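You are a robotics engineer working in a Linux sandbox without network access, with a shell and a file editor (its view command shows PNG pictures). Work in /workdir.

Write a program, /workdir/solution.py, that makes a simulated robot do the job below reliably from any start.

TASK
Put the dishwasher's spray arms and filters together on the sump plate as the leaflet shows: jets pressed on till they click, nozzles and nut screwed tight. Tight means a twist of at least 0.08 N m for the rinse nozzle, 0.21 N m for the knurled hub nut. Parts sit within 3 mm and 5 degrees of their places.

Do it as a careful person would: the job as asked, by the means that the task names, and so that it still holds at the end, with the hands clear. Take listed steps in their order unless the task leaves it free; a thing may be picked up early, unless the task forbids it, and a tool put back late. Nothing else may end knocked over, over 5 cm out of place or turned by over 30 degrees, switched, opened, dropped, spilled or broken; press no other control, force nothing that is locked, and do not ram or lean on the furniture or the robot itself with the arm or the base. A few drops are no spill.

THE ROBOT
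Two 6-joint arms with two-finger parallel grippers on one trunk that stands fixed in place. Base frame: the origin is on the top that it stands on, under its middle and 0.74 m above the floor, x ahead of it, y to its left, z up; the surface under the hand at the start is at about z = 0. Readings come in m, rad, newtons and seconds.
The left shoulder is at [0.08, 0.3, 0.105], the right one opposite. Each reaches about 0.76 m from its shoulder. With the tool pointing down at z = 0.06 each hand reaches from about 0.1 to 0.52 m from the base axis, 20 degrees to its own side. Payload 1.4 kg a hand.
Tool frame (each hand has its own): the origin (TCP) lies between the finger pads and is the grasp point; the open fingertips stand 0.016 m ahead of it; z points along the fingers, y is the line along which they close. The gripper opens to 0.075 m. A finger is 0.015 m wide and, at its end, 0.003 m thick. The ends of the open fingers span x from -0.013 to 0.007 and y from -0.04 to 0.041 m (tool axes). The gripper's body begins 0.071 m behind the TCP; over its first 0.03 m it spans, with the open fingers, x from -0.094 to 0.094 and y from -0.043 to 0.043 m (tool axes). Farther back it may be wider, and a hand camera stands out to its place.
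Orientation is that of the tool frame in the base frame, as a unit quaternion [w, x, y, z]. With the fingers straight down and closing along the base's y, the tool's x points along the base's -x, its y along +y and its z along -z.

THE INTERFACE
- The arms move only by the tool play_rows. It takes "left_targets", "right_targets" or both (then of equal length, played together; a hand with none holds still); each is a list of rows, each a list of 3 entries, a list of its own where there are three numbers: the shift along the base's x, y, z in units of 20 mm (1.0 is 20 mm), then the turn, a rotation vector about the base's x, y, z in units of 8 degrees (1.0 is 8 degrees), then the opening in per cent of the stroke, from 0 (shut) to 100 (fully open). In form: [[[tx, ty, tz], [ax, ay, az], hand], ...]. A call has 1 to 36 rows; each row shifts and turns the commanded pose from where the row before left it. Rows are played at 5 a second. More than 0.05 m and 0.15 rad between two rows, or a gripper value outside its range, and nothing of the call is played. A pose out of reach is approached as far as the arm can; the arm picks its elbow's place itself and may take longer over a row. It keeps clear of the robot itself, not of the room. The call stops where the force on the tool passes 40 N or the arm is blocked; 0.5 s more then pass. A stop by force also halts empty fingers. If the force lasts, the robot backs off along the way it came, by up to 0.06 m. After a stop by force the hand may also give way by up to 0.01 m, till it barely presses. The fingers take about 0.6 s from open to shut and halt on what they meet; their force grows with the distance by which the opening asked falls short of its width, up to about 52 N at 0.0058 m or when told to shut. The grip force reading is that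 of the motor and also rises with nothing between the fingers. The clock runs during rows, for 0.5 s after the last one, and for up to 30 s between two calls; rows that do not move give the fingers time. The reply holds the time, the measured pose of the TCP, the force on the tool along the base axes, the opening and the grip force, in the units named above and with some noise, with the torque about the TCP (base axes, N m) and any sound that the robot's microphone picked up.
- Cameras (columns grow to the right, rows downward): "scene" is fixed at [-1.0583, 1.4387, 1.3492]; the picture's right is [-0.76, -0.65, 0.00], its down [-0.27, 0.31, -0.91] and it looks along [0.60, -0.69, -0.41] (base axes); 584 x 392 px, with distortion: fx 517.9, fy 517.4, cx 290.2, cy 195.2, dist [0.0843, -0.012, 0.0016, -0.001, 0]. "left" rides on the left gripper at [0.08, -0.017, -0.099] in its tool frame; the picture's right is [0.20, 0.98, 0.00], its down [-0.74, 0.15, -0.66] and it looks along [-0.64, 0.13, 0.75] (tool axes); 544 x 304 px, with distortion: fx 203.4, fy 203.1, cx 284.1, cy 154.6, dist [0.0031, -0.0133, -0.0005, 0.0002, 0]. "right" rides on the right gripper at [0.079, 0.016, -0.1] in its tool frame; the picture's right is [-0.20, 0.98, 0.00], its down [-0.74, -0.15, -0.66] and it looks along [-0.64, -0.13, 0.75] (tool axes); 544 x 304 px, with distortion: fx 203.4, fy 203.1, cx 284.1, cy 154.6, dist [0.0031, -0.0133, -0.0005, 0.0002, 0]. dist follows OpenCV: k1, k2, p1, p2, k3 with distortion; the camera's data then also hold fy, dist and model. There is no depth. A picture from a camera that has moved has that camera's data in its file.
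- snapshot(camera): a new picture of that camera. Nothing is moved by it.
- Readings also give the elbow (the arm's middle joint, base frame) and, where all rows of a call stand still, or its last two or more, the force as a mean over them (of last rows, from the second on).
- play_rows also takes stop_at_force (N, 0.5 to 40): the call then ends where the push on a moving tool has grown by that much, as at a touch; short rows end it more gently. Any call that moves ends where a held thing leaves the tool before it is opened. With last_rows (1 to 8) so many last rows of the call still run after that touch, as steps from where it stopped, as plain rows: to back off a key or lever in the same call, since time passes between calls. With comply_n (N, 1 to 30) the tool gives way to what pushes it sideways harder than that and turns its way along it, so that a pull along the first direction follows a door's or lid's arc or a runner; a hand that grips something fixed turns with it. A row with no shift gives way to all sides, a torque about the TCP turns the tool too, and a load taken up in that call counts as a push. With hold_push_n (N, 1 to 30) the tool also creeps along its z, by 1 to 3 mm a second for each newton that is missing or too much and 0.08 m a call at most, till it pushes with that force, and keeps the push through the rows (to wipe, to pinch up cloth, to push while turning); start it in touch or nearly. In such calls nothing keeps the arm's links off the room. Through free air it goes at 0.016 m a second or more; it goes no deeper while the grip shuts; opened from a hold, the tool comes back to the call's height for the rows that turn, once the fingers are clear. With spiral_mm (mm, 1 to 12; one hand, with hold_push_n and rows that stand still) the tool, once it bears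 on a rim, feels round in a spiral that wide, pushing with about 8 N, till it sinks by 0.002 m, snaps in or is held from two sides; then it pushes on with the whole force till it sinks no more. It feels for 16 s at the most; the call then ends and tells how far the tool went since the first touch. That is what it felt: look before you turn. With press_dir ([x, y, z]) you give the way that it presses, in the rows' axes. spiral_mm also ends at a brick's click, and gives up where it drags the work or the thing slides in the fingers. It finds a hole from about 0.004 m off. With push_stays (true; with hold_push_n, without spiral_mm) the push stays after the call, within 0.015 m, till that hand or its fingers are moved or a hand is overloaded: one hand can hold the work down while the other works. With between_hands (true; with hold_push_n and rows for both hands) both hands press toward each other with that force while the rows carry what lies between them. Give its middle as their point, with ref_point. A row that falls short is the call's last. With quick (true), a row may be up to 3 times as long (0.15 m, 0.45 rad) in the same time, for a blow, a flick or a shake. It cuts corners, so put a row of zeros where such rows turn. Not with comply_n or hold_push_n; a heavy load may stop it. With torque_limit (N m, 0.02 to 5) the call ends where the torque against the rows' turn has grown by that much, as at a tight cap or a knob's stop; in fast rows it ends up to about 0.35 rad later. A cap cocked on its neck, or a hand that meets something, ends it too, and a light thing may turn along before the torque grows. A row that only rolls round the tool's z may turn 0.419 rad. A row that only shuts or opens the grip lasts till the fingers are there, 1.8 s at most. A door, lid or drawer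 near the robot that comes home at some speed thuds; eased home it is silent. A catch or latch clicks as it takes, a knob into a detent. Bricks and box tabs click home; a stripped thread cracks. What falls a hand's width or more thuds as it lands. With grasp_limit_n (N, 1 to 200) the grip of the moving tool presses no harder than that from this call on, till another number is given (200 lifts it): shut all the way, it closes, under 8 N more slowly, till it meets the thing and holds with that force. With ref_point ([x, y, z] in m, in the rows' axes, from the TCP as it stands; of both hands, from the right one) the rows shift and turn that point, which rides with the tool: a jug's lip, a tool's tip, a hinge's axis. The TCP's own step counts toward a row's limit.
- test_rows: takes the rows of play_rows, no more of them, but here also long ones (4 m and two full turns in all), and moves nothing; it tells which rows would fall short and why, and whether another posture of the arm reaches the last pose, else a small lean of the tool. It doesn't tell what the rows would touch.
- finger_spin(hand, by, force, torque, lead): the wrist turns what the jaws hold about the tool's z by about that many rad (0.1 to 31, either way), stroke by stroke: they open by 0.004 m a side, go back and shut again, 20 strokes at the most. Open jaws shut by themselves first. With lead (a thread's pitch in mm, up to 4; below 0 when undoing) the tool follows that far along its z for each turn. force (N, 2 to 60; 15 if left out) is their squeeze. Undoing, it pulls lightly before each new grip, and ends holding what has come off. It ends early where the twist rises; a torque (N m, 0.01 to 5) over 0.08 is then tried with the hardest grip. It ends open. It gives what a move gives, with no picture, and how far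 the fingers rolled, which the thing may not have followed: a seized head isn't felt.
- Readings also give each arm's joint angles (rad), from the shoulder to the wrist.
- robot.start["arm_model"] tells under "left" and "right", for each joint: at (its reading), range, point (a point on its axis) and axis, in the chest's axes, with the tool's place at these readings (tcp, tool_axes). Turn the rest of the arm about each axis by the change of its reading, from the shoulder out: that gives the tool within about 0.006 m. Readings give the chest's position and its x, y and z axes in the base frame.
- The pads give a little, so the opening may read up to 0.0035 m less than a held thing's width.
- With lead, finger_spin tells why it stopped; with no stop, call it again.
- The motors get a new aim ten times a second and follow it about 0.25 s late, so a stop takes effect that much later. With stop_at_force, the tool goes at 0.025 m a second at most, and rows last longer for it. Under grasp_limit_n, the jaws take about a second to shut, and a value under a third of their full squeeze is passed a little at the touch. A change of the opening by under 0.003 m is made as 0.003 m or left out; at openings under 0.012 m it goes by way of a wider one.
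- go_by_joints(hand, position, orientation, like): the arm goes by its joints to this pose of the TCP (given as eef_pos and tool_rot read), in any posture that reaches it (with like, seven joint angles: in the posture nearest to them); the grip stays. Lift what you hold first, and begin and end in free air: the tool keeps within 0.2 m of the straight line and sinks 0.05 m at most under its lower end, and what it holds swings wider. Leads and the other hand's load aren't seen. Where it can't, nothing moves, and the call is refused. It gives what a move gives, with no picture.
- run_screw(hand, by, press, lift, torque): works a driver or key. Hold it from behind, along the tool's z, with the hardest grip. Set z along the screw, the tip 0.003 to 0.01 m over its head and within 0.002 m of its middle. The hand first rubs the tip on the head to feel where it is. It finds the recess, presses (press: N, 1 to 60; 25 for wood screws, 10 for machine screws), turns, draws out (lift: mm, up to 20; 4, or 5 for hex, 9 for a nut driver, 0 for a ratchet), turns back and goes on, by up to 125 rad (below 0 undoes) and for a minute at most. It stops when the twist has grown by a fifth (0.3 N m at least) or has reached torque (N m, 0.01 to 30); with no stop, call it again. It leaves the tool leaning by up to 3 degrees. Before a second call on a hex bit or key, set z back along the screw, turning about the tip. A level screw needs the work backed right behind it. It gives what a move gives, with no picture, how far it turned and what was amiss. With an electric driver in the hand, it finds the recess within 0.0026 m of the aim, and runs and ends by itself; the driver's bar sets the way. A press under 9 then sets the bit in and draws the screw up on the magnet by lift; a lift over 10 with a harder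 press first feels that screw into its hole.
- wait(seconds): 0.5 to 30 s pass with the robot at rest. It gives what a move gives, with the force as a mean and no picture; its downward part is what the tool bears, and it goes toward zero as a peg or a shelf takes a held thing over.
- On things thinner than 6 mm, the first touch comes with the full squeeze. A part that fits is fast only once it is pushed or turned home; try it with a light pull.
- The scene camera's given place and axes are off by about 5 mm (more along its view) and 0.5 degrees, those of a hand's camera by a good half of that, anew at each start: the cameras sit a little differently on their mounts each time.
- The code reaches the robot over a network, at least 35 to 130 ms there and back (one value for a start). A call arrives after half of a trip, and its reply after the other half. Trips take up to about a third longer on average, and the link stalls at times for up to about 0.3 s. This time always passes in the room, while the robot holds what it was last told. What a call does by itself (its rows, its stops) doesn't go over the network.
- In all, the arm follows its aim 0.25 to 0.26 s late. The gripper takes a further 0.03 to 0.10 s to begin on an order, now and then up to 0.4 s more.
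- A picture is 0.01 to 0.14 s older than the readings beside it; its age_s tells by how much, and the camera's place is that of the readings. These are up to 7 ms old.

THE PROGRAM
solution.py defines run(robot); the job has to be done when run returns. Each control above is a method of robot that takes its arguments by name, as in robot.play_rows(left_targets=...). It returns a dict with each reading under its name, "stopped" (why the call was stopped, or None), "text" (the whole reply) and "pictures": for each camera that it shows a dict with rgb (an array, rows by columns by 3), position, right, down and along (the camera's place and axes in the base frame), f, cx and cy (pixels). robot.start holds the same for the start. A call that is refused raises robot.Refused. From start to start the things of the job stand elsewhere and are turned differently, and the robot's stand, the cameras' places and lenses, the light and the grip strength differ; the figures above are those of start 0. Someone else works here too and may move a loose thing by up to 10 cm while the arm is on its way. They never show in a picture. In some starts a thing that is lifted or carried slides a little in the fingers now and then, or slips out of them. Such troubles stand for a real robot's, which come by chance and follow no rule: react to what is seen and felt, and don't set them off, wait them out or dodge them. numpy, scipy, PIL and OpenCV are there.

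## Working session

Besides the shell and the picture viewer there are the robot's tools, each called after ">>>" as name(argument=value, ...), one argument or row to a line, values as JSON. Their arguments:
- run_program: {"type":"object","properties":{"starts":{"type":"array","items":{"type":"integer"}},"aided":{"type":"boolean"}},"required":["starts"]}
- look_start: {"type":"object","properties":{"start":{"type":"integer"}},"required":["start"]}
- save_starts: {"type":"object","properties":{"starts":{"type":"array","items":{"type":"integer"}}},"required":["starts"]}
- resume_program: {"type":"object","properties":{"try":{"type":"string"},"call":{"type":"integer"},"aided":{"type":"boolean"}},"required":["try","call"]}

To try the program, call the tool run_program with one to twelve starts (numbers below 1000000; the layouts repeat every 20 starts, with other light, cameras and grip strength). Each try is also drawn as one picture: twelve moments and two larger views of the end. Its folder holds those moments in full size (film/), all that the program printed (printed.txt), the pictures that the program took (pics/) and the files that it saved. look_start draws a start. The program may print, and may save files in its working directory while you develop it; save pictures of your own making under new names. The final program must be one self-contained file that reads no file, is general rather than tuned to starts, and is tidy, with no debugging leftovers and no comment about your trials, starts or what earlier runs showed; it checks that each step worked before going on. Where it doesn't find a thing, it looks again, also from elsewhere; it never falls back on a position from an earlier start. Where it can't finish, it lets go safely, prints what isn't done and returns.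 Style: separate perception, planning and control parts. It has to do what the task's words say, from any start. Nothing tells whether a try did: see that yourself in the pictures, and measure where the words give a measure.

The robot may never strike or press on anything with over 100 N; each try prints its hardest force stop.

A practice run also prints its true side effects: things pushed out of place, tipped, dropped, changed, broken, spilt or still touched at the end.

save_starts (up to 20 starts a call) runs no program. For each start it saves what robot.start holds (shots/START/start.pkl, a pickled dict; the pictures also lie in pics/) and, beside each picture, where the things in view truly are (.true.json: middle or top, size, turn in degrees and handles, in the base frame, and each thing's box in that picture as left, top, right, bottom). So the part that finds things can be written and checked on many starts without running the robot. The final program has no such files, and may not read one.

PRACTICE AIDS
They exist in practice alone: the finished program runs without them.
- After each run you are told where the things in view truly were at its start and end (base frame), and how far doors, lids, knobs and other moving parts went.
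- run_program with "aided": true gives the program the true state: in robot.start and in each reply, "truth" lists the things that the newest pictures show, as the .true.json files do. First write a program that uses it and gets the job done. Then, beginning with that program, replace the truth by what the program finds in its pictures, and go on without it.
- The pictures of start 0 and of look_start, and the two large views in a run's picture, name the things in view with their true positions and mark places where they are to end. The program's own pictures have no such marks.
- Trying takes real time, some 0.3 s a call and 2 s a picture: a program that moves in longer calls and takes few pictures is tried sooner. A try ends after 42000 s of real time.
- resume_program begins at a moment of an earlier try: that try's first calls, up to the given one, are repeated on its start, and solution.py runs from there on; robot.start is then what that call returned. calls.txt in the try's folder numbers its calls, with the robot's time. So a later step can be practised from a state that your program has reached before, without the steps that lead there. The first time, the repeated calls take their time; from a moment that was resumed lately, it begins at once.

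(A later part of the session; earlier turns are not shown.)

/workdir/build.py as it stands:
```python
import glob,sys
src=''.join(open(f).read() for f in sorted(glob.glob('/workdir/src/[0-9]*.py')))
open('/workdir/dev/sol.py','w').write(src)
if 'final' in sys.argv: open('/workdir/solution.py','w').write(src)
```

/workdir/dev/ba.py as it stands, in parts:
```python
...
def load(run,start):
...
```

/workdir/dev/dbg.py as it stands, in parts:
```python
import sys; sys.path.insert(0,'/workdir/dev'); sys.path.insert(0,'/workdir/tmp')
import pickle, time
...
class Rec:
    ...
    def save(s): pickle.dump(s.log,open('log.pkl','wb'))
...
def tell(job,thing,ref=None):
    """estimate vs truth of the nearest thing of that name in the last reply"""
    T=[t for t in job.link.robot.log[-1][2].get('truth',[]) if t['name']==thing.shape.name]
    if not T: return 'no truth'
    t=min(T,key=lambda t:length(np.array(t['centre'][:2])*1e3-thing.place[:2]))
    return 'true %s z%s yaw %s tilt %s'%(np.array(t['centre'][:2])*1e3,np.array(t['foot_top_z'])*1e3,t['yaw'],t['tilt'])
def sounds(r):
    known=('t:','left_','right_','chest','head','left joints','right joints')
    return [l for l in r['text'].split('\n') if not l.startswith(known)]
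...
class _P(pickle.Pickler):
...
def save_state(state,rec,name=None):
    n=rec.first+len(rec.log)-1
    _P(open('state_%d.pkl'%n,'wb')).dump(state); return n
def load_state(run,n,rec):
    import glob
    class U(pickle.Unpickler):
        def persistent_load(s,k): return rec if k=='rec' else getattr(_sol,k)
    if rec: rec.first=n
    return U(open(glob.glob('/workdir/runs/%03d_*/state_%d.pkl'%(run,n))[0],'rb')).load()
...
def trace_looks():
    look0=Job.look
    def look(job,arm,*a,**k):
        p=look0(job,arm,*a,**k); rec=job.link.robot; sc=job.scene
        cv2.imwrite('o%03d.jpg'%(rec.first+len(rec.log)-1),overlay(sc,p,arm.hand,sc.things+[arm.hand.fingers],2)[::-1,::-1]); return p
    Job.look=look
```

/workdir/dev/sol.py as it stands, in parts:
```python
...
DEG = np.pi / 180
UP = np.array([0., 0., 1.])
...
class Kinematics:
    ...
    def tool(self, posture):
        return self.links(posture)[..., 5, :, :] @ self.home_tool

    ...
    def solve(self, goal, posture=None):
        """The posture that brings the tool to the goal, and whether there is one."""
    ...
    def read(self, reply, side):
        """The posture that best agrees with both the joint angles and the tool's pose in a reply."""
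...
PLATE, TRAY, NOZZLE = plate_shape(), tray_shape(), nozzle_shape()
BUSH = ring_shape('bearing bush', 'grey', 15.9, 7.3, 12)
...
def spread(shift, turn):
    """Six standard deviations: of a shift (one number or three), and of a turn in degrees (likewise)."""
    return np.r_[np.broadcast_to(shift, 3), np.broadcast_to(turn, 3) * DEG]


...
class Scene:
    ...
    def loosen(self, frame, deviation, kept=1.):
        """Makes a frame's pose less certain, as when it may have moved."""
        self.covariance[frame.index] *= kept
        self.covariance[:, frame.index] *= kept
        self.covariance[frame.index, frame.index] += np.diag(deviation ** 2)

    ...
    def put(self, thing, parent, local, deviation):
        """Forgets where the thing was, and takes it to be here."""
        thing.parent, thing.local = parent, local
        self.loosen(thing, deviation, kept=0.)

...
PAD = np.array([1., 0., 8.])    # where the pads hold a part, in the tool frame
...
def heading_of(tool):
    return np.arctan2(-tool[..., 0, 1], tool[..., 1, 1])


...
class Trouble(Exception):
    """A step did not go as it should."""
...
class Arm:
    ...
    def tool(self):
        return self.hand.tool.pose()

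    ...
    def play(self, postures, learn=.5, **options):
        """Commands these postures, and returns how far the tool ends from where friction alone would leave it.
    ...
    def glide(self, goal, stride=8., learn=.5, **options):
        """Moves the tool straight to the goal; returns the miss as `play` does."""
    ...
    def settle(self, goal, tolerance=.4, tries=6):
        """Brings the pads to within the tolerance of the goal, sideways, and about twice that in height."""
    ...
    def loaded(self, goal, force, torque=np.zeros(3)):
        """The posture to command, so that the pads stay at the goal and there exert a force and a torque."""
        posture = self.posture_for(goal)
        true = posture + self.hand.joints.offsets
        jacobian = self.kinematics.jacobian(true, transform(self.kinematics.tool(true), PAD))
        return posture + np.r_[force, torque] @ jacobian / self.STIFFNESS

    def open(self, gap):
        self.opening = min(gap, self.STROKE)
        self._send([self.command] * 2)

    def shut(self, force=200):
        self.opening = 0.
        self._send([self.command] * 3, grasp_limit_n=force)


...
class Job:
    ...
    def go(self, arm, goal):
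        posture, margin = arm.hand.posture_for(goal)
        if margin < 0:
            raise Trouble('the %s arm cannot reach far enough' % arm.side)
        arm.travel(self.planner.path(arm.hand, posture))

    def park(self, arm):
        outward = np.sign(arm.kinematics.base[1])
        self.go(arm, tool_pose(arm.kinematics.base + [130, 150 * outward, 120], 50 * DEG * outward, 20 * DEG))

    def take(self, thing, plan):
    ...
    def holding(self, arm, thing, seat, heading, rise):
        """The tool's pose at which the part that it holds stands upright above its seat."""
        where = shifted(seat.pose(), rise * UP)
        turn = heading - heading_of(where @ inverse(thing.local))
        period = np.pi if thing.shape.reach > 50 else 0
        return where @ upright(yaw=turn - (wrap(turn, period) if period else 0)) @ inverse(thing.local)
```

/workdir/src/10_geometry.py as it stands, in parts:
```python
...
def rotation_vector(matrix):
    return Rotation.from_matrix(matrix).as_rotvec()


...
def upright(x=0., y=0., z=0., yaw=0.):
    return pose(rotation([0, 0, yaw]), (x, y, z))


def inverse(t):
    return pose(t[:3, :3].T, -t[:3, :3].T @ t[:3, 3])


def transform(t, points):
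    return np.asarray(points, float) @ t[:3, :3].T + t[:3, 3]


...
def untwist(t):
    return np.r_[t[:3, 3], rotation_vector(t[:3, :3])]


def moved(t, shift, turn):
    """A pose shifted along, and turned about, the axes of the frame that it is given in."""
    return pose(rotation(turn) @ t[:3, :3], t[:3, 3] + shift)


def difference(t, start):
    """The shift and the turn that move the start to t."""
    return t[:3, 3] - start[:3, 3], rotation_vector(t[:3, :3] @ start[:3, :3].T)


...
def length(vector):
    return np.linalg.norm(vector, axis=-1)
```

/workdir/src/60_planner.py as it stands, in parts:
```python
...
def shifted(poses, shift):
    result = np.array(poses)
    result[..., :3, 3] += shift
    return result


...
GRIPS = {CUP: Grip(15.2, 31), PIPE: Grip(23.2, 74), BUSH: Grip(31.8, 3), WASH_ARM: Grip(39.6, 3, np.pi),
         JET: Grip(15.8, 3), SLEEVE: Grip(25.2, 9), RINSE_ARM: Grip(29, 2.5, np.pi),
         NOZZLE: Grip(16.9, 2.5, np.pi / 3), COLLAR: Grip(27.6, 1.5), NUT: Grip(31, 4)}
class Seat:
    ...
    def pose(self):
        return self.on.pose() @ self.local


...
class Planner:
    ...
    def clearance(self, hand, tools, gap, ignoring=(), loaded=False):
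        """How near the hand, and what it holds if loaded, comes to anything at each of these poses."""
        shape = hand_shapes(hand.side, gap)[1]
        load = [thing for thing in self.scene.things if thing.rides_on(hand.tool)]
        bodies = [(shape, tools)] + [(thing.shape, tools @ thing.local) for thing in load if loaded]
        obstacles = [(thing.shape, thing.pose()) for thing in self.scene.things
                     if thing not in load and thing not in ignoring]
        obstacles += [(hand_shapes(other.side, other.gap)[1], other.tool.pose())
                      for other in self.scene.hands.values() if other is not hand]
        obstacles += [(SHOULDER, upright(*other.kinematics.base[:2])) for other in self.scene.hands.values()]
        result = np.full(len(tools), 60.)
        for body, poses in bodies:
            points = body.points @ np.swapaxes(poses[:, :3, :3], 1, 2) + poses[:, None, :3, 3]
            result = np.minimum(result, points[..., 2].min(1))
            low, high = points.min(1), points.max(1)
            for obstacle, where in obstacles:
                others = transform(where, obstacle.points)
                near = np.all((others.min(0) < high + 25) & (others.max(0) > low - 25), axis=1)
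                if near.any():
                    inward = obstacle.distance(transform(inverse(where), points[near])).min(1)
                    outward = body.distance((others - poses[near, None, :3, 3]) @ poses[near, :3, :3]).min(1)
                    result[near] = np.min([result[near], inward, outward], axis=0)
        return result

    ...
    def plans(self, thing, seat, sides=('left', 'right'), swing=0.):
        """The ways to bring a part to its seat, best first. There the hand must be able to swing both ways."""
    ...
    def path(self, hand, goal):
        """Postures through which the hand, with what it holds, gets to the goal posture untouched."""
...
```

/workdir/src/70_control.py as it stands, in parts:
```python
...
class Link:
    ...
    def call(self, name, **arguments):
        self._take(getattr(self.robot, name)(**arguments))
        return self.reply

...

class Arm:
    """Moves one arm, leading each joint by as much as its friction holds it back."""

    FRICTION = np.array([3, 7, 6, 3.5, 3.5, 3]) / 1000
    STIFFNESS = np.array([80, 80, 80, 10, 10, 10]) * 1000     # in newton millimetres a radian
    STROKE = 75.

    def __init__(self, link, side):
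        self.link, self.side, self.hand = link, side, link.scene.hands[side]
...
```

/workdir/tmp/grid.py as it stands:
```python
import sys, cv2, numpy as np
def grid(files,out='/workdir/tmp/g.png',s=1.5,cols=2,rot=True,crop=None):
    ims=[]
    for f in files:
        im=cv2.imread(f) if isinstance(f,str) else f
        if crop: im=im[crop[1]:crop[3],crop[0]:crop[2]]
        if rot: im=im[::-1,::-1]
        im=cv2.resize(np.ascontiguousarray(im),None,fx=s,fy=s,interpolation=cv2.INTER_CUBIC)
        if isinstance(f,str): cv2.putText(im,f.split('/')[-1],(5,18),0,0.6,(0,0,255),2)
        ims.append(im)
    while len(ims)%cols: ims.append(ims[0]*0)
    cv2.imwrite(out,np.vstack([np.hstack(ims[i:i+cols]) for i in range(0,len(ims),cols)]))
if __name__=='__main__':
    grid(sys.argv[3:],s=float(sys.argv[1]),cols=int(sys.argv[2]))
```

```bash
cd /workdir
python3 - <<'EOF'
p='/workdir/src/60_planner.py'; s=open(p).read()
s=s.replace('''                      for other in self.scene.hands.values() if other is not hand]''','''                      for other in self.scene.hands.values() if other is not hand and loaded]''')
open(p,'w').write(s)
EOF
python3 build.py
cat > solution.py <<'EOF'
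import sys; sys.path.insert(0,'/workdir/dev')
from dbg import *
trace_looks()
RESUME=(13,380); UPTO=14
def torque(A): return A.link.reply[A.side+'_torque']
def run(robot):
    rec=Rec(robot)
    try:
        job,plate,seats,k0=load_state(*RESUME,rec); sc=job.scene
        one=lambda s:[t for t in sc.things if t.shape is s and t.parent is None]
        seats[12].local=upright(0,0,106,35*DEG); seats[13]=seats[15]
        for k,seat in list(enumerate(seats))[k0:UPTO]:
            print('STEP',k,'state',save_state((job,plate,seats,k),rec))
            c=sorted(one(seat.shape),key=lambda t:length(t.place-seat.pose()[:3,3]))[0]
            plan=job.planner.plans(c,seat,swing=30*DEG*(c.shape is NOZZLE))[0]; A=job.arms[plan.side]
            for B in job.arms.values():
                if B is not A and abs(B.tool[1,3])<400: job.park(B)
            job.take(c,plan); print(c.shape.name,plan.side,round(plan.lean/DEG),'gap',A.hand.gap,'fit',round(c.fit,2),'held',transform(inverse(A.tool),c.place))
            h0=plan.fitting+30*DEG*(c.shape is NOZZLE)
            G=lambda rise,h=0: job.holding(A,c,seat,h0+h,rise)
            job.go(A,G(seat.entry+12)); job.look(A); A.glide(G(seat.entry+3)); job.look(A); A.settle(G(seat.entry+3))
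            print('  est',c.place,tell(job,c),'on',seat.on.place,tell(job,seat.on),round(c.fit,2),round(seat.on.fit,2))
            if c.shape is NOZZLE:
                print('HOVER state',save_state((job,plate,seats,k,c,plan),rec))
                def show(tag): print('  ',tag,'at',c.place-seat.pose()[:3,3],'F',A.force,'M',torque(A)[2],tell(job,c)[5:],tell(job,seat.on)[-28:],sounds(job.link.reply))
                for rise in (8,6,4,2,0,-2): A.glide(G(rise),2,learn=0); show(rise)
                for stroke in range(10):
                    z=(c.place-seat.pose()[:3,3])[2]; z=max(z,-3)
                    for h in (30,60):
                        A.play([A.loaded(G(z,-(h-d)*DEG),-1.5*UP) for d in (22.5,15,7.5,0)],learn=0); show('s%d %d'%(stroke,h))
                    if abs(torque(A)[2])>.12: break
                    A.glide(A.tool,learn=0); A.open(24); A.glide(G(max(z,0),0),learn=0); show('back'); A.shut()
                print('END state',save_state((job,plate,seats,k,c,plan),rec)); job.look(A)
                return
            else:
                rise=seat.entry+3; low=-4
                while rise>low:
                    rise=max(low,rise-12); m=A.glide(G(rise),4,learn=0)
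                    print('   rise',rise,'at',c.place-seat.pose()[:3,3],'F',A.force,tell(job,c)[-28:],sounds(job.link.reply))
                    if m[2]>7: break
                A.glide(A.tool,learn=0)
            A.open(GRIPS[c.shape].width+10); sc.put(c,seat.on,seat.local,spread((.7,.7,1),(1,1,3)))
            sc.loosen(plate,spread((.5,.5,0),(0,0,.2)))
            if seat.on is not plate: sc.loosen(seat.on,spread(.3,(.5,.5,1)))
            A.glide(shifted(A.tool,max(seat.entry+8-8*(c.shape is BUSH),25)*UP),15); job.look(A)
            print('  placed',untwist(c.local)*[1,1,1,57,57,57],round(c.fit,2),tell(job,c),tell(job,seat.on))
    finally: rec.save()
EOF
```

```text
(no output)
```

>>> resume_program(
  try="013_start1",
  call=380,
  aided=true,
)

```text
start 1: the program ran to its end; ended at 638 s after 113 calls; force stops 0; side effects: rinse nozzle0 is still touched; picture: runs/014_start1/film.png
truly, at the start (base frame, m): sump plate middle [0.32, -0.02, 0.07], turned -90.0 degrees; filter cup middle [0.45, 0.345, 0.025], turned -90.0 degrees; filter cup middle [0.445, -0.335, 0.025], turned -90.0 degrees; overflow pipe middle [0.445, -0.402, 0.051], turned -90.0 degrees; bearing bush middle [0.388, 0.368, 0.01], turned -90.0 degrees; wash arm middle [0.35, 0.228, 0.017], turned 0.0 degrees; spacer sleeve middle [0.377, 0.276, 0.016], turned 1.0 degrees; rinse arm middle [0.35, -0.265, 0.015], turned 0.0 degrees; top collar middle [0.342, -0.317, 0.008], turned -54.0 degrees; knurled hub nut middle [0.36, -0.404, 0.012], turned -90.0 degrees; wash jet middle [0.242, 0.37, 0.013], turned -90.0 degrees; wash jet middle [0.242, 0.315, 0.013], turned -90.0 degrees; wash jet middle [0.288, 0.37, 0.013], turned -90.0 degrees; wash jet middle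 [0.288, 0.315, 0.013], turned -90.0 degrees; wash jet middle [0.334, 0.37, 0.013], turned -90.0 degrees; wash jet middle [0.334, 0.315, 0.013], turned -90.0 degrees
truly, at the end (base frame, m): sump plate middle [0.32, -0.02, 0.07], turned -90.0 degrees; filter cup middle [0.284, 0.053, 0.029], turned -90.0 degrees; filter cup middle [0.284, -0.093, 0.029], turned -90.0 degrees; overflow pipe middle [0.377, -0.152, 0.055], turned -45.0 degrees; bearing bush middle [0.32, -0.02, 0.058], turned -151.0 degrees; wash arm middle [0.321, -0.02, 0.077], turned -90.0 degrees; spacer sleeve middle [0.32, -0.02, 0.094], turned -32.0 degrees; rinse arm middle [0.32, -0.019, 0.117], turned 34.0 degrees; top collar middle [0.342, -0.317, 0.008], turned -54.0 degrees; knurled hub nut middle [0.36, -0.404, 0.012], turned -90.0 degrees; wash jet middle [0.321, -0.131, 0.09], turned 165.0 degrees; wash jet middle [0.32, 0.091, 0.092], turned -120.0 degrees; wash jet middle [0.321, -0.098, 0.09], turned -151.0 degrees; wash jet middle [0.32, 0.058, 0.092], turned -131.0 degrees; wash jet middle [0.321, -0.065, 0.09], turned -151.0 degrees; wash jet middle [0.32, 0.025, 0.092], turned -109.0 degrees
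.89] F [-1.1  0.  -0.2] M 0.06 uth z[105. 128.] yaw 29.0 tilt 0 []
   s1 60 at [-3.7   2.56  1.76] F [-2.  -2.6  0.7] M 0.06 uth z[105. 129.] yaw 29.0 tilt 0 []
   back at [-0.8   0.56  2.56] F [ 1.2 -0.3  0.1] M -0.04 uth z[106. 128.] yaw 31.0 tilt 0 []
   s2 30 at [-4.11  2.49  2.11] F [-0.7 -0.4  0.7] M 0.06 uth z[106. 128.] yaw 28.0 tilt 0 []
   s2 60 at [-3.77  2.92  2.19] F [-0.9  1.1  0.2] M 0.08 uth z[106. 128.] yaw 29.0 tilt 0 []
   back at [-2.01 -0.4   2.86] F [-0.2 -0.9 -1. ] M -0.07 uth z[106. 128.] yaw 31.0 tilt 0 []
   s3 30 at [-4.31  1.17  2.6 ] F [-0.4 -0.5 -0.1] M 0.03 uth z[106. 128.] yaw 29.0 tilt 0 []
   s3 60 at [-4.51  2.28  2.44] F [-1.2  0.2  0.9] M 0.04 uth z[106. 128.] yaw 29.0 tilt 0 []
   back at [-1.24 -0.01  2.95] F [1.  1.  0.2] M -0.04 uth z[106. 128.] yaw 32.0 tilt 0 []
   s4 30 at [-4.11  1.14  2.36] F [-3.1 -3.4 -0.3] M 0.06 uth z[106. 128.] yaw 29.0 tilt 0 []
   s4 60 at [-5.05  2.43  2.37] F [-0.5 -1.4  0. ] M 0.03 uth z[105. 128.] yaw 29.0 tilt 0 []
   back at [-1.33 -0.27  3.26] F [0.1 0.5 0.1] M -0.05 uth z[106. 128.] yaw 31.0 tilt 0 []
   s5 30 at [-2.87  2.94  2.68] F [-1.3 -0.5  0.8] M 0.05 uth z[105. 129.] yaw 28.0 tilt 1 []
   s5 60 at [-3.14  3.04  2.96] F [ 0.1 -0.3  0.6] M 0.05 uth z[105. 129.] yaw 29.0 tilt 1 []
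   back at [-0.12  0.24  2.76] F [1.4 1.  0.4] M 0.02 uth z[106. 128.] yaw 31.0 tilt 0 []
   s6 30 at [-2.82  2.73  2.5 ] F [0.  0.9 1. ] M 0.05 uth z[105. 129.] yaw 28.0 tilt 1 []
   s6 60 at [-3.19  2.71  2.21] F [-0.8  0.3  0.4] M 0.06 uth z[105. 129.] yaw 29.0 tilt 0 []
   back at [-0.29  0.88  2.62] F [0.3 1.3 1.2] M -0.01 uth z[106. 128.] yaw 31.0 tilt 0 []
   s7 30 at [-2.38  2.31  2.13] F [-1.3  1.3  0.9] M 0.07 uth z[105. 128.] yaw 29.0 tilt 0 []
   s7 60 at [-2.84  2.71  2.35] F [-1.4  0.2  1.1] M 0.03 uth z[106. 128.] yaw 29.0 tilt 0 []
   back at [-1.43 -0.87  1.87] F [ 0.7  0.6 -0.5] M -0.04 uth z[106. 128.] yaw 32.0 tilt 0 []
   s8 30 at [-3.4   1.17  1.35] F [-2.6 -2.8 -0.4] M 0.07 uth z[106. 128.] yaw 29.0 tilt 0 []
   s8 60 at [-4.16  1.83  1.38] F [-2.8 -1.6  0.9] M 0.05 uth z[106. 128.] yaw 29.0 tilt 0 []
   back at [0.06 0.28 1.72] F [1.2 0.6 0.2] M 0.01 uth z[106. 128.] yaw 31.0 tilt 0 []
   s9 30 at [-2.46  2.15  1.24] F [-1.3  0.1  0.4] M 0.02 uth z[105. 128.] yaw 29.0 tilt 0 []
   s9 60 at [-2.9   2.38  1.09] F [-3.2 -2.4  1.6] M 0.07 uth z[105. 129.] yaw 29.0 tilt 0 []
   back at [-1.05 -0.78  1.54] F [ 0.5 -0.5 -0.9] M 0.0 uth z[106. 128.] yaw 31.0 tilt 0 []
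END state 492
```

```bash
cd /workdir; cat runs/014*/printed.txt | cut -c1-200 | head -48
```

```text
STEP 12 state 380
rinse arm right 15 gap 28.299999999999997 fit 0.39 held [ 4.31 -0.26 18.13]
  est [319.75 -19.38 143.06] true [319. -20.] z[143. 165.] yaw 35.0 tilt 0 on [319.31 -19.46   0.66] true [320. -20.] z[  0. 139.] yaw -90.0 tilt 0 0.34 0.48
   rise 25.0 at [-0.79  0.58 25.43] F [2.  1.8 0.7] z[132. 154.] yaw 35.0 tilt 0 []
   rise 13.0 at [-0.16 -0.08 13.69] F [ 1.8  1.9 -0.4] z[120. 142.] yaw 35.0 tilt 0 []
   rise 1.0 at [0.22 0.33 1.28] F [ 1.6  2.2 -1.1] z[107. 130.] yaw 35.0 tilt 0 []
   rise -4 at [ 0.29  0.22 -0.41] F [2.  1.7 0.9] z[105. 129.] yaw 35.0 tilt 1 []
  placed [ -0.15  -0.29 105.83  -0.01   0.08  34.95] 0.44 true [319. -20.] z[106. 128.] yaw 35.0 tilt 0 true [320. -20.] z[  0. 139.] yaw -90.0 tilt 0
STEP 13 state 408
rinse nozzle right 10 gap 18.0 fit 0.2 held [ 2.76 -0.44 17.25]
  est [272.93 -51.38 131.86] no truth on [319.24 -18.34 106.48] true [319. -20.] z[106. 128.] yaw 35.0 tilt 0 0.25 0.41
HOVER state 426
   8 at [-0.87 -0.15  7.24] F [1.1 1.8 1. ] M 0.0 uth z[106. 128.] yaw 35.0 tilt 0 []
   6 at [-0.03 -1.38  5.92] F [0.3 0.1 0.3] M 0.0 uth z[106. 128.] yaw 35.0 tilt 0 []
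   4 at [-0.79 -0.06  5.3 ] F [0.4 2.2 0.2] M 0.0 uth z[106. 128.] yaw 35.0 tilt 0 []
   2 at [-0.15 -0.46  2.16] F [3.  3.3 1.5] M 0.0 uth z[106. 128.] yaw 35.0 tilt 0 []
   0 at [-0.47 -0.07  1.83] F [1.6 1.1 0.6] M 0.0 uth z[106. 128.] yaw 35.0 tilt 0 []
   -2 at [-0.12 -0.6   1.51] F [2.1 2.9 4.7] M -0.02 uth z[105. 129.] yaw 35.0 tilt 1 []
   s0 30 at [-2.44  2.41  1.27] F [-2.1 -2.5 -1.7] M 0.06 uth z[105. 130.] yaw 29.0 tilt 1 []
   s0 60 at [-3.22  3.3   1.45] F [-1.9 -2.  -1.8] M 0.06 uth z[105. 129.] yaw 28.0 tilt 0 []
   back at [-1.06  0.27  2.32] F [1. 1. 2.] M -0.01 uth z[106. 128.] yaw 32.0 tilt 0 []
   s1 30 at [-3.59  2.05  1.89] F [-1.1  0.  -0.2] M 0.06 uth z[105. 128.] yaw 29.0 tilt 0 []
   s1 60 at [-3.7   2.56  1.76] F [-2.  -2.6  0.7] M 0.06 uth z[105. 129.] yaw 29.0 tilt 0 []
   back at [-0.8   0.56  2.56] F [ 1.2 -0.3  0.1] M -0.04 uth z[106. 128.] yaw 31.0 tilt 0 []
   s2 30 at [-4.11  2.49  2.11] F [-0.7 -0.4  0.7] M 0.06 uth z[106. 128.] yaw 28.0 tilt 0 []
   s2 60 at [-3.77  2.92  2.19] F [-0.9  1.1  0.2] M 0.08 uth z[106. 128.] yaw 29.0 tilt 0 []
   back at [-2.01 -0.4   2.86] F [-0.2 -0.9 -1. ] M -0.07 uth z[106. 128.] yaw 31.0 tilt 0 []
   s3 30 at [-4.31  1.17  2.6 ] F [-0.4 -0.5 -0.1] M 0.03 uth z[106. 128.] yaw 29.0 tilt 0 []
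   s3 60 at [-4.51  2.28  2.44] F [-1.2  0.2  0.9] M 0.04 uth z[106. 128.] yaw 29.0 tilt 0 []
   back at [-1.24 -0.01  2.95] F [1.  1.  0.2] M -0.04 uth z[106. 128.] yaw 32.0 tilt 0 []
   s4 30 at [-4.11  1.14  2.36] F [-3.1 -3.4 -0.3] M 0.06 uth z[106. 128.] yaw 29.0 tilt 0 []
   s4 60 at [-5.05  2.43  2.37] F [-0.5 -1.4  0. ] M 0.03 uth z[105. 128.] yaw 29.0 tilt 0 []
   back at [-1.33 -0.27  3.26] F [0.1 0.5 0.1] M -0.05 uth z[106. 128.] yaw 31.0 tilt 0 []
   s5 30 at [-2.87  2.94  2.68] F [-1.3 -0.5  0.8] M 0.05 uth z[105. 129.] yaw 28.0 tilt 1 []
   s5 60 at [-3.14  3.04  2.96] F [ 0.1 -0.3  0.6] M 0.05 uth z[105. 129.] yaw 29.0 tilt 1 []
   back at [-0.12  0.24  2.76] F [1.4 1.  0.4] M 0.02 uth z[106. 128.] yaw 31.0 tilt 0 []
   s6 30 at [-2.82  2.73  2.5 ] F [0.  0.9 1. ] M 0.05 uth z[105. 129.] yaw 28.0 tilt 1 []
   s6 60 at [-3.19  2.71  2.21] F [-0.8  0.3  0.4] M 0.06 uth z[105. 129.] yaw 29.0 tilt 0 []
   back at [-0.29  0.88  2.62] F [0.3 1.3 1.2] M -0.01 uth z[106. 128.] yaw 31.0 tilt 0 []
   s7 30 at [-2.38  2.31  2.13] F [-1.3  1.3  0.9] M 0.07 uth z[105. 128.] yaw 29.0 tilt 0 []
   s7 60 at [-2.84  2.71  2.35] F [-1.4  0.2  1.1] M 0.03 uth z[106. 128.] yaw 29.0 tilt 0 []
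   back at [-1.43 -0.87  1.87] F [ 0.7  0.6 -0.5] M -0.04 uth z[106. 128.] yaw 32.0 tilt 0 []
   s8 30 at [-3.4   1.17  1.35] F [-2.6 -2.8 -0.4] M 0.07 uth z[106. 128.] yaw 29.0 tilt 0 []
   s8 60 at [-4.16  1.83  1.38] F [-2.8 -1.6  0.9] M 0.05 uth z[106. 128.] yaw 29.0 tilt 0 []
   back at [0.06 0.28 1.72] F [1.2 0.6 0.2] M 0.01 uth z[106. 128.] yaw 31.0 tilt 0 []
   s9 30 at [-2.46  2.15  1.24] F [-1.3  0.1  0.4] M 0.02 uth z[105. 128.] yaw 29.0 tilt 0 []
   s9 60 at [-2.9   2.38  1.09] F [-3.2 -2.4  1.6] M 0.07 uth z[105. 129.] yaw 29.0 tilt 0 []
   back at [-1.05 -0.78  1.54] F [ 0.5 -0.5 -0.9] M 0.0 uth z[106. 128.] yaw 31.0 tilt 0 []
```

```bash
cd /workdir; ls runs/014_start1/o*; python3 - <<'EOF'
import sys,glob; sys.path.insert(0,'tmp')
from grid import grid
import cv2
f=sorted(glob.glob('runs/014_start1/o*.jpg'))[-6:]
g=sorted(glob.glob('runs/014_start1/pics/*right.png'))[-6:]
ims=[]
for a,b in list(zip(f,g))[1:]:
    if a==f[3]: continue
    A=cv2.imread(a)[220:560,340:700]; B=cv2.resize(cv2.imread(b)[::-1,::-1].copy(),None,fx=2,fy=2,interpolation=cv2.INTER_CUBIC)[220:560,340:700]
    ims.append((A,B))
grid([x[0] for x in ims]+[x[1] for x in ims],s=1.3,cols=4,rot=False)
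EOF
```

```text
runs/014_start1/o384.jpg
runs/014_start1/o386.jpg
runs/014_start1/o389.jpg
runs/014_start1/o392.jpg
runs/014_start1/o394.jpg
runs/014_start1/o408.jpg
runs/014_start1/o411.jpg
runs/014_start1/o413.jpg
runs/014_start1/o417.jpg
runs/014_start1/o420.jpg
runs/014_start1/o422.jpg
runs/014_start1/o493.jpg
```

View /workdir/tmp/g.png

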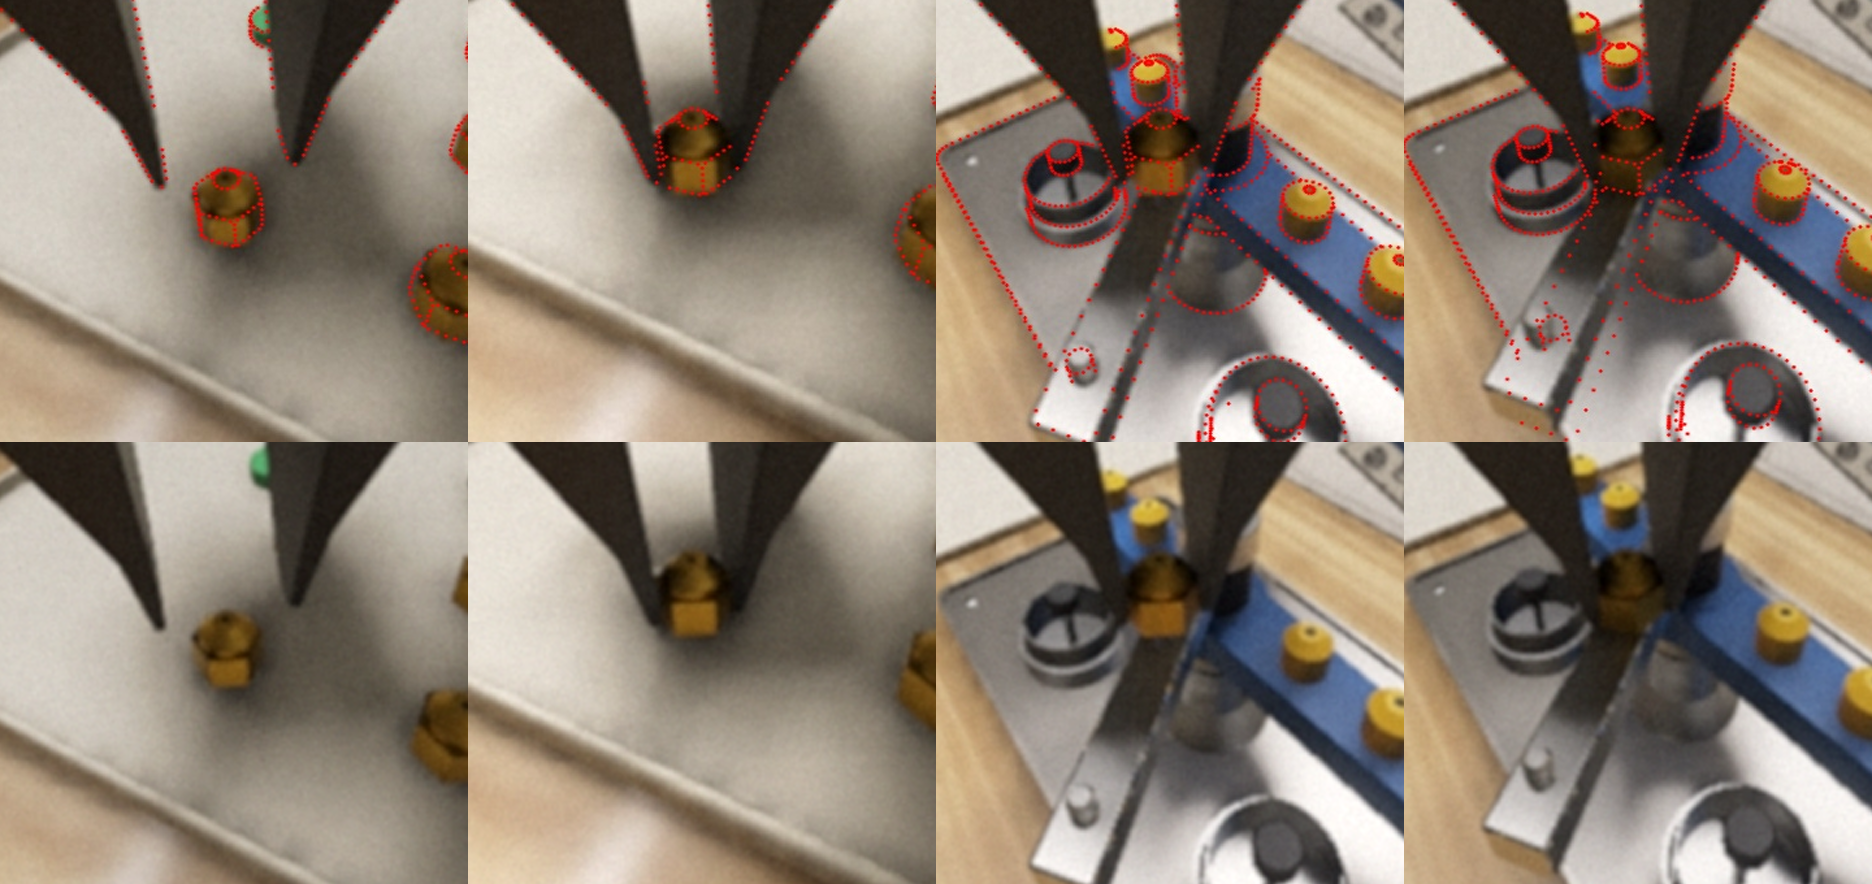

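```bash
cd /workdir; cat > tmp/k4.py <<'EOF'
import sys; sys.path.insert(0,'dev')
from dbg import *
log=pickle.load(open('runs/014_start1/log.pkl','rb')); job=load_state(14,426,None)[0]; A=job.arms['right']; K=A.kinematics; c=A.command; qp=A.posture
for i in range(426-380+1,len(log))[:26]:
    n,k,r=log[i]
    if n!='play_rows': continue
    for t,a,o in k['right_targets']: c=moved(c,np.array(t)*20,np.array(a)*8*DEG)
    q=K.read(r,'right'); qc=K.solve(c,q)[0]
    print(i+380,'moved',((q-qp)*1e3).round(0),'lag',((qc-q)*1e3).round(0),'dx',c[:3,3]-K.tool(q)[:3,3],'gap',r['right_finger_gap'],r['right_gripper_force'],r['right_torque'],'t',r['t']); qp=q
print([k for k in log[60][2]['truth'][0]],len(log[60][2]['truth']))
EOF
python3 tmp/k4.py
```

```text
427 moved [  1.  -1.  18. -13.  -3.   0.] lag [-1. -3.  3. -3. -2.  1.] dx [-0.    0.01  0.23] gap 0.018 58.1 [-0.05, 0.0, 0.0] t 537.8
428 moved [-1.  0.  5. -3.  5. -1.] lag [-2. -2.  6. -8. -2.  1.] dx [ 0.55  0.14 -0.89] gap 0.018 57.7 [-0.03, 0.01, 0.0] t 538.8
429 moved [ 3. -2.  4. -6. -2.  2.] lag [ -2.  -7.  11. -10.  -6.   1.] dx [-0.42  0.01 -0.74] gap 0.018 57.6 [-0.06, 0.01, 0.0] t 540.0
430 moved [ -2.  -1.  13. -13.  -1.  -1.] lag [-3. -2.  6. -6. -5. -3.] dx [ 0.17 -0.33 -0.99] gap 0.018 58.0 [-0.05, -0.02, 0.0] t 541.2
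431 moved [ 1. -0.  2. -2. -1.  0.] lag [ -1.  -2.  13. -12.  -4.  -1.] dx [-0.24 -0.08 -2.69] gap 0.018 57.9 [-0.01, 0.0, 0.0] t 542.4
432 moved [-2. -3.  6. -5.  0. -0.] lag [ -1.  -0.  17. -15.  -2.  -2.] dx [ 0.09 -0.08 -4.04] gap 0.018 58.2 [-0.01, -0.07, -0.02] t 543.6
433 moved [-11.   4.  -4.  -2.  83. 493.] lag [-7. 10. -2.  7.  6.  3.] dx [ 1.82 -2.94 -2.75] gap 0.018 57.6 [0.06, -0.01, 0.06] t 545.0
434 moved [-15.   7. -10.  51.  78. 502.] lag [-12.   7.   3.   3.   6.  -0.] dx [ 2.87 -3.96 -2.99] gap 0.018 58.3 [0.06, 0.02, 0.06] t 546.4
435 moved [ 4.  3. -5.  4. -2.  2.] lag [-4. -3.  5. -4.  2. -2.] dx [ 1.   -1.17 -0.39] gap 0.018 58.1 [0.02, 0.07, 0.04] t 547.4
436 moved [ 1. -0.  0.  0.  0.  0.] lag [-5. -3.  5. -5.  1. -2.] dx [ 1.29 -1.38 -0.38] gap 0.024 0.1 [0.01, 0.05, 0.03] t 548.6
437 moved [  24.  -10.   12.  -48. -160. -997.] lag [ 0. -6.  7.  1. -4. -6.] dx [-1.62 -1.25 -0.25] gap 0.024 0.0 [-0.01, -0.02, -0.01] t 551.7
438 moved [ 2.  0. -2.  6.  1. -0.] lag [-2. -6.  9. -5. -6. -5.] dx [-0.66 -0.76 -0.57] gap 0.0182 57.6 [-0.02, 0.02, -0.04] t 553.0
439 moved [-15.   2.   1.  -5.  81. 489.] lag [-10.   9.  -2.   4.   7.   4.] dx [ 3.15 -2.71 -2.24] gap 0.0182 57.7 [0.04, -0.05, 0.06] t 554.4
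440 moved [-16.   5.  -7.  48.  80. 502.] lag [-12.   7.  -0.   3.   5.   3.] dx [ 3.41 -3.36 -2.15] gap 0.0182 57.9 [0.05, -0.04, 0.06] t 556.0
441 moved [ 4. -0. -1. -1.  0.  2.] lag [-4.  0.  1.  1. -0. -2.] dx [ 0.9  -1.18 -0.29] gap 0.0182 58.1 [0.04, 0.0, -0.02] t 557.1
442 moved [ 1.  1. -1.  7. -1. -0.] lag [-5. -0.  2. -7.  1. -2.] dx [ 2.28 -0.37 -0.41] gap 0.0243 0.1 [0.01, 0.04, 0.03] t 558.2
443 moved [  23.   -5.    7.  -53. -162. -991.] lag [ 1. -7.  6.  4. -3. -8.] dx [-1.83 -1.52  0.67] gap 0.0243 0.1 [0.0, -0.04, -0.04] t 561.2
444 moved [ 1.  0.  0.  5. -1. -0.] lag [ 0. -7.  6. -1. -2. -7.] dx [-0.87 -0.74  0.79] gap 0.0182 58.7 [0.01, 0.02, -0.03] t 562.6
445 moved [-11.   4.  -4.  -0.  83. 488.] lag [-11.   5.   5.  -3.   8.   4.] dx [ 3.61 -3.19 -2.64] gap 0.0182 57.4 [-0.01, 0.02, 0.06] t 564.0
446 moved [-19.   1.  -3.  43.  78. 502.] lag [-11.   7.   3.   1.   9.   3.] dx [ 3.44 -3.65 -2.75] gap 0.0182 58.0 [0.06, -0.02, 0.08] t 565.4
447 moved [ 5. -0. -0.  0. -1. -1.] lag [-5.  0.  0. -0.  1.  1.] dx [ 1.31 -1.06 -0.16] gap 0.0182 57.8 [0.02, 0.03, 0.0] t 566.4
448 moved [ 0.  0. -0. -0. -0. -1.] lag [-5.  0.  0.  0.  1.  1.] dx [ 1.32 -1.07 -0.17] gap 0.0243 0.1 [0.0, 0.04, 0.0] t 567.6
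449 moved [  26.   -9.   11.  -45. -159. -992.] lag [-0. -3.  3.  1. -3. -4.] dx [-0.65 -0.58  0.19] gap 0.0243 0.0 [0.0, -0.08, -0.07] t 570.6
450 moved [-0.  0.  0.  3. -2. -2.] lag [-0. -4.  3. -2. -1. -2.] dx [-0.12 -0.11  0.41] gap 0.0182 57.8 [0.01, 0.01, -0.07] t 572.0
451 moved [-14.   2.  -2.  -1.  85. 494.] lag [-9. 11. -2. -1.  7.  3.] dx [ 3.83 -1.83 -2.92] gap 0.0182 57.8 [0.04, -0.02, 0.03] t 573.4
452 moved [-15.   6.  -9.  48.  79. 501.] lag [-12.   7.   2.  -2.   7.   3.] dx [ 4.16 -3.07 -2.79] gap 0.0182 57.6 [0.05, -0.02, 0.04] t 574.8
['name', 'centre', 'size', 'yaw', 'tilt', 'foot_top_z'] 16
```

```bash
cd /workdir; python3 - <<'EOF'
p='/workdir/src/70_control.py'; s=open(p).read()
a=s.index('class Arm:')
s=s[:a]+'''class Friction:
    """Learns how far each joint trails its command, and how far the command lies from where it is thought to."""

    def __init__(self):
        self.lags = np.array([4.5, 7, 6, 4, 4, 4]) / 1000
        self.covariance = np.diag(np.r_[spread(2, .3), np.full(6, 1.5e-3)] ** 2)

    def expect(self, posture, commands):
        """Where the joints come to rest, and which way each last slid."""
        ways = np.zeros(6)
        for command in commands:
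            reached = posture.clip(command - self.lags, command + self.lags)
            ways, posture = np.where(reached == posture, ways, np.sign(reached - posture)), reached
        return posture, ways

    def doubt(self, deviation):
        self.covariance += np.diag(np.r_[deviation, np.full(6, 1.5e-4)] ** 2)

    def learn(self, jacobian, ways, miss):
        """Takes in by how much the joints missed, and returns the error of the commanded pose."""
        rows = np.hstack([np.linalg.inv(jacobian), -np.diag(ways)]) * np.abs(ways)[:, None]
        gain = self.covariance @ rows.T @ np.linalg.inv(rows @ self.covariance @ rows.T + np.eye(6) * 1.8e-3 ** 2)
        self.covariance -= gain @ rows @ self.covariance
        change = gain @ miss
        self.lags = (self.lags + change[6:]).clip(.001, .016)
        return change[:3], change[3:6]


class Arm:
    """Moves one soft arm, leading each joint by as much as its friction holds it back."""

    STIFFNESS = np.array([80, 80, 80, 10, 10, 10]) * 1000     # in newton millimetres a radian
    STROKE = 75.

    def __init__(self, link, side):
        self.link, self.side, self.hand = link, side, link.scene.hands[side]
        self.kinematics, self.friction = self.hand.kinematics, Friction()
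        self.command, self.opening = self.kinematics.tool(self.posture), self.STROKE

    @property
    def posture(self):
        return self.hand.joints.posture

    @property
    def tool(self):
        return self.hand.tool.pose()

    @property
    def force(self):
        return np.array(self.link.reply[self.side + '_wrist_force'])

    @property
    def torque(self):
        return np.array(self.link.reply[self.side + '_torque'])

    def _send(self, commands, **options):
        """Plays a row, or as many as it takes, for each commanded pose."""
        rows = []
        for command in commands:
            shift, turn = difference(command, self.command)
            count = int(max(length(shift) / 48, length(turn) / .145)) + 1
            rows += count * [[(shift / count / 20).tolist(), (turn / count / (8 * DEG)).tolist(),
                              self.opening / self.STROKE * 100]]
            self.command = command
        for first in range(0, len(rows), 36):
            reply = self.link.call('play_rows', **{self.side + '_targets': rows[first:first + 36]}, **options)
            if reply['stopped']:
                self.command = self.kinematics.tool(self.posture)
                self.friction.doubt(spread(3, .5))
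                raise Trouble('the %s arm %s' % (self.side, reply['stopped']))
        return reply

    def play(self, postures, free=True, **options):
        """Commands these postures, and returns how far the tool ends from where friction alone would leave it."""
        expected, ways = self.friction.expect(self.posture, postures)
        self.friction.doubt(spread(1, .1) * np.sqrt(.02 + length(expected - self.posture)))
        self._send(list(self.kinematics.tool(np.array(postures))), **options)
        reached = self.kinematics.tool(self.posture)
        if free:
            jacobian = self.kinematics.jacobian(self.posture, reached[:3, 3])
            self.command = moved(self.command, *self.friction.learn(jacobian, ways, self.posture - expected))
        return reached[:3, 3] - self.kinematics.tool(expected)[:3, 3]

    def _led(self, posture, start):
        return posture + self.friction.lags * np.clip((posture - start) / .0015, -1, 1)

    def travel(self, postures, stride=35.):
        """Passes through the postures and eases into the last."""
        commands = [self.posture]
        for posture in postures:
            start, end = commands[-1], self._led(posture, commands[-1])
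            tools = self.kinematics.tool(np.linspace(start, end, 9))
            shift = length(np.diff(tools[:, :3, 3], axis=0)).max() * 8
            turn = length(rotation_vector(tools[1:, :3, :3] @ np.swapaxes(tools[:-1, :3, :3], 1, 2))).max() * 8
            commands += list(np.linspace(start, end, int(max(shift / stride, turn / .125)) + 2)[1:])
        last, before = commands.pop(), commands[-1]
        self.play(commands[1:] + [before + share * (last - before) for share in (.65, .92, 1)])

    def posture_for(self, goal):
        posture, margin = self.hand.posture_for(goal, self.posture)
        if margin < 0:
            raise Trouble('the %s arm cannot reach far enough' % self.side)
        return posture

    def follow(self, goals, force=0., torque=0., free=False, **options):
        """Takes the tool through these poses, a row for each, while its pads push down and twist clockwise."""
        postures = [self.posture] + [self.posture_for(goal) for goal in goals]
        commands = []
        for i, posture in enumerate(postures[1:]):
            true = posture + self.hand.joints.offsets
            jacobian = self.kinematics.jacobian(true, transform(self.kinematics.tool(true), PAD))
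            load = np.r_[-force * UP, -1000 * torque * UP] @ jacobian
            commands.append(self._led(posture, postures[max(0, i - 2)]) + load / self.STIFFNESS)
        return self.play(commands + commands[-1:], free, **options)

    def glide(self, goal, stride=8., free=True, **options):
        """Moves the tool straight to the goal; returns the miss as `play` does."""
        start = self.tool
        shift, turn = difference(goal, start)
        shares = np.linspace(0, 1, int(max(length(shift) / stride, length(turn) / .1)) + 2)[1:]
        return self.follow([moved(start, share * shift, share * turn) for share in shares], free=free, **options)

    def settle(self, goal, tolerance=.4, tries=6):
        """Brings the pads to within the tolerance of the goal, sideways, and about twice that in height."""
        for _ in range(tries):
            miss = transform(self.tool, PAD) - transform(goal, PAD)
            if length(miss * [1, 1, .4]) < tolerance and length(difference(goal, self.tool)[1]) < 1.5 * tolerance * DEG:
                break
            self.glide(goal)

    def open(self, gap):
        self.opening = min(gap, self.STROKE)
        self._send([self.command] * 2)

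    def shut(self, force=200):
        self.opening = 0.
        self._send([self.command] * 3, grasp_limit_n=force)
'''
open(p,'w').write(s)
EOF
python3 build.py
cat > solution.py <<'EOF'
import sys; sys.path.insert(0,'/workdir/dev')
from dbg import *
trace_looks()
RESUME=(14,492)
def run(robot):
    rec=Rec(robot)
    try:
        job,plate,seats,k,c,plan=load_state(*RESUME,rec); sc=job.scene; seat=seats[13]; A=job.arms['right']
        for B in job.arms.values(): B.friction=Friction()
        A.command=shifted(A.command,[-1.2,1.1,0])
        h0=plan.fitting
        G=lambda rise,h=0: job.holding(A,c,seat,h0+h,rise)
        def show(tag): print('  ',tag,'at',c.place-seat.pose()[:3,3],'head',round((heading_of(A.tool)-h0)/DEG,1),'F',A.force,'M',A.torque[2],'gap',A.hand.gap,tell(job,seat.on)[-28:],sounds(job.link.reply))
        def arc(a,b,z,step=7.5): return [G(z,h*DEG) for h in np.linspace(a,b,int(abs(a-b)/step+1.99))[1:]]
        A.open(24); A.follow(arc(30,60,1.5),free=True); A.shut(); show('grip'); tight=False
        for stroke in range(10):
            h=60
            while h>-60:
                z=(c.place-seat.pose()[:3,3])[2]; step=3 if tight else 15
                A.follow(arc(h,h-step,z,3.75),force=1); h-=step; show('s%d %d'%(stroke,h))
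                if A.torque[2]>.13 and not tight: tight=True; n=0
                if tight:
                    n+=1
                    if n>25 or sounds(job.link.reply) or A.torque[2]>1.2: job.look(A); return
            A.open(24); A.follow(arc(-60,60,max(z,0)),free=True); show('back'); A.shut()
    finally: rec.save()
EOF
```

```text
(no output)
```

>>> resume_program(
  try="014_start1",
  call=492,
  aided=true,
)

```text
start 1: the program ran to its end; ended at 758 s after 80 calls; force stops 0; side effects: none; picture: runs/015_start1/film.png
truly, at the start (base frame, m): sump plate middle [0.32, -0.02, 0.07], turned -90.0 degrees; filter cup middle [0.45, 0.345, 0.025], turned -90.0 degrees; filter cup middle [0.445, -0.335, 0.025], turned -90.0 degrees; overflow pipe middle [0.445, -0.402, 0.051], turned -90.0 degrees; bearing bush middle [0.388, 0.368, 0.01], turned -90.0 degrees; wash arm middle [0.35, 0.228, 0.017], turned 0.0 degrees; spacer sleeve middle [0.377, 0.276, 0.016], turned 1.0 degrees; rinse arm middle [0.35, -0.265, 0.015], turned 0.0 degrees; top collar middle [0.342, -0.317, 0.008], turned -54.0 degrees; knurled hub nut middle [0.36, -0.404, 0.012], turned -90.0 degrees; wash jet middle [0.242, 0.37, 0.013], turned -90.0 degrees; wash jet middle [0.242, 0.315, 0.013], turned -90.0 degrees; wash jet middle [0.288, 0.37, 0.013], turned -90.0 degrees; wash jet middle [0.288, 0.315, 0.013], turned -90.0 degrees; wash jet middle [0.334, 0.37, 0.013], turned -90.0 degrees; wash jet middle [0.334, 0.315, 0.013], turned -90.0 degrees
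truly, at the end (base frame, m): sump plate middle [0.32, -0.02, 0.07], turned -90.0 degrees; filter cup middle [0.284, 0.053, 0.029], turned -90.0 degrees; filter cup middle [0.284, -0.093, 0.029], turned -90.0 degrees; overflow pipe middle [0.377, -0.152, 0.055], turned -45.0 degrees; bearing bush middle [0.32, -0.02, 0.058], turned -152.0 degrees; wash arm middle [0.32, -0.02, 0.077], turned -90.0 degrees; spacer sleeve middle [0.32, -0.021, 0.094], turned -39.0 degrees; rinse arm middle [0.32, -0.02, 0.117], turned 6.0 degrees; top collar middle [0.342, -0.317, 0.008], turned -54.0 degrees; knurled hub nut middle [0.36, -0.404, 0.012], turned -90.0 degrees; wash jet middle [0.32, -0.131, 0.09], turned 165.0 degrees; wash jet middle [0.321, 0.091, 0.092], turned -121.0 degrees; wash jet middle [0.32, -0.098, 0.09], turned -151.0 degrees; wash jet middle [0.321, 0.058, 0.092], turned -132.0 degrees; wash jet middle [0.32, -0.065, 0.09], turned -151.0 degrees; wash jet middle [0.32, 0.025, 0.092], turned -109.0 degrees
4 -12 at [-1.44  3.31  3.59] head -11.5 F [-2.2 -1.9 -0.4] M 0.09 gap 16.0 z[105. 129.] yaw 29.0 tilt 1 []
   s4 -15 at [-2.46  5.35  3.75] head -14.3 F [-1.2  0.4  0.1] M 0.11 gap 16.0 z[105. 130.] yaw 26.0 tilt 1 []
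   s4 -18 at [-3.54  7.26  3.79] head -17.2 F [-0.7  2.1  1.4] M 0.18 gap 16.0 z[104. 130.] yaw 24.0 tilt 1 []
   s4 -21 at [-3.99  9.07  3.94] head -19.8 F [-0.8  3.9  0.4] M 0.17 gap 16.0 z[104. 130.] yaw 22.0 tilt 2 []
   s4 -24 at [-4.74  9.99  3.86] head -22.6 F [0.1 3.1 0.7] M 0.17 gap 16.0 z[104. 130.] yaw 21.0 tilt 2 []
   s4 -27 at [-5.23 11.79  3.79] head -25.7 F [0.3 4.7 1.1] M 0.21 gap 16.0 z[104. 130.] yaw 18.0 tilt 2 []
   s4 -30 at [-6.17 13.83  3.88] head -28.4 F [-2.3  2.5  0.5] M 0.2 gap 16.0 z[104. 130.] yaw 16.0 tilt 3 []
   s4 -33 at [-7.25 15.72  4.72] head -31.3 F [-2.6  1.9 -0.6] M 0.28 gap 16.0 z[103. 132.] yaw 13.0 tilt 3 []
   s4 -36 at [-7.97 17.95  5.07] head -34.2 F [-2.6  3.6 -1.9] M 0.24 gap 16.0 z[103. 133.] yaw 10.0 tilt 4 []
   s4 -39 at [-8.22 20.13  5.85] head -36.8 F [-3.6  2.1 -3.2] M 0.28 gap 16.0  z[101. 135.] yaw 8.0 tilt 5 []
   s4 -42 at [-8.47 22.78  6.65] head -39.8 F [-3.2  2.7 -2.9] M 0.31 gap 16.0  z[100. 136.] yaw 5.0 tilt 6 []
   s4 -45 at [-8.48 25.03  7.33] head -42.6 F [-3.6  2.8 -3.2] M 0.37 gap 16.0  z[ 99. 137.] yaw 3.0 tilt 7 []
   s4 -48 at [-8.58 27.05  8.12] head -45.0 F [-4.2  4.2 -3.4] M 0.39 gap 16.0  z[ 98. 139.] yaw 0.0 tilt 7 []
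   s4 -51 at [-8.65 29.57  8.04] head -47.9 F [-3.1  5.6 -2.2] M 0.43 gap 16.0 z[ 98. 139.] yaw -2.0 tilt 8 []
   s4 -54 at [-8.43 32.11  8.38] head -50.6 F [-3.5  4.3 -3.7] M 0.46 gap 16.0 z[ 97. 140.] yaw -5.0 tilt 8 []
   s4 -57 at [-8.31 34.3   8.49] head -53.7 F [-3.1  5.5 -3.1] M 0.5 gap 16.0 z[ 97. 140.] yaw -7.0 tilt 8 []
   s4 -60 at [-7.81 36.22  8.75] head -56.1 F [-2.6  7.9 -0.6] M 0.52 gap 16.0 z[ 97. 141.] yaw -9.0 tilt 8 []
   back at [-0.55 -0.22  7.37] head 60.1 F [0.6 0.1 0.2] M -0.01 gap 24.0  z[106. 128.] yaw 6.0 tilt 0 []
   s5 57 at [ 2.53 -0.04  7.47] head 56.9 F [-1.4 -2.2 -1.5] M 0.01 gap 0.0  z[106. 128.] yaw 6.0 tilt 0 []
   s5 54 at [1.2  1.6  6.67] head 54.4 F [1.7 0.9 1.1] M 0.04 gap 0.0  z[106. 128.] yaw 6.0 tilt 0 []
   s5 51 at [1.51 0.9  6.11] head 51.1 F [0.9 2.7 1.7] M 0.02 gap 0.0  z[106. 128.] yaw 6.0 tilt 0 []
   s5 48 at [0.21 0.54 6.17] head 48.3 F [0.4 1.4 0.6] M 0.05 gap 0.0  z[106. 128.] yaw 6.0 tilt 0 []
   s5 45 at [1.34 0.19 5.12] head 45.0 F [-0.6 -0.6 -0.2] M 0.05 gap 0.0  z[106. 128.] yaw 6.0 tilt 0 []
```

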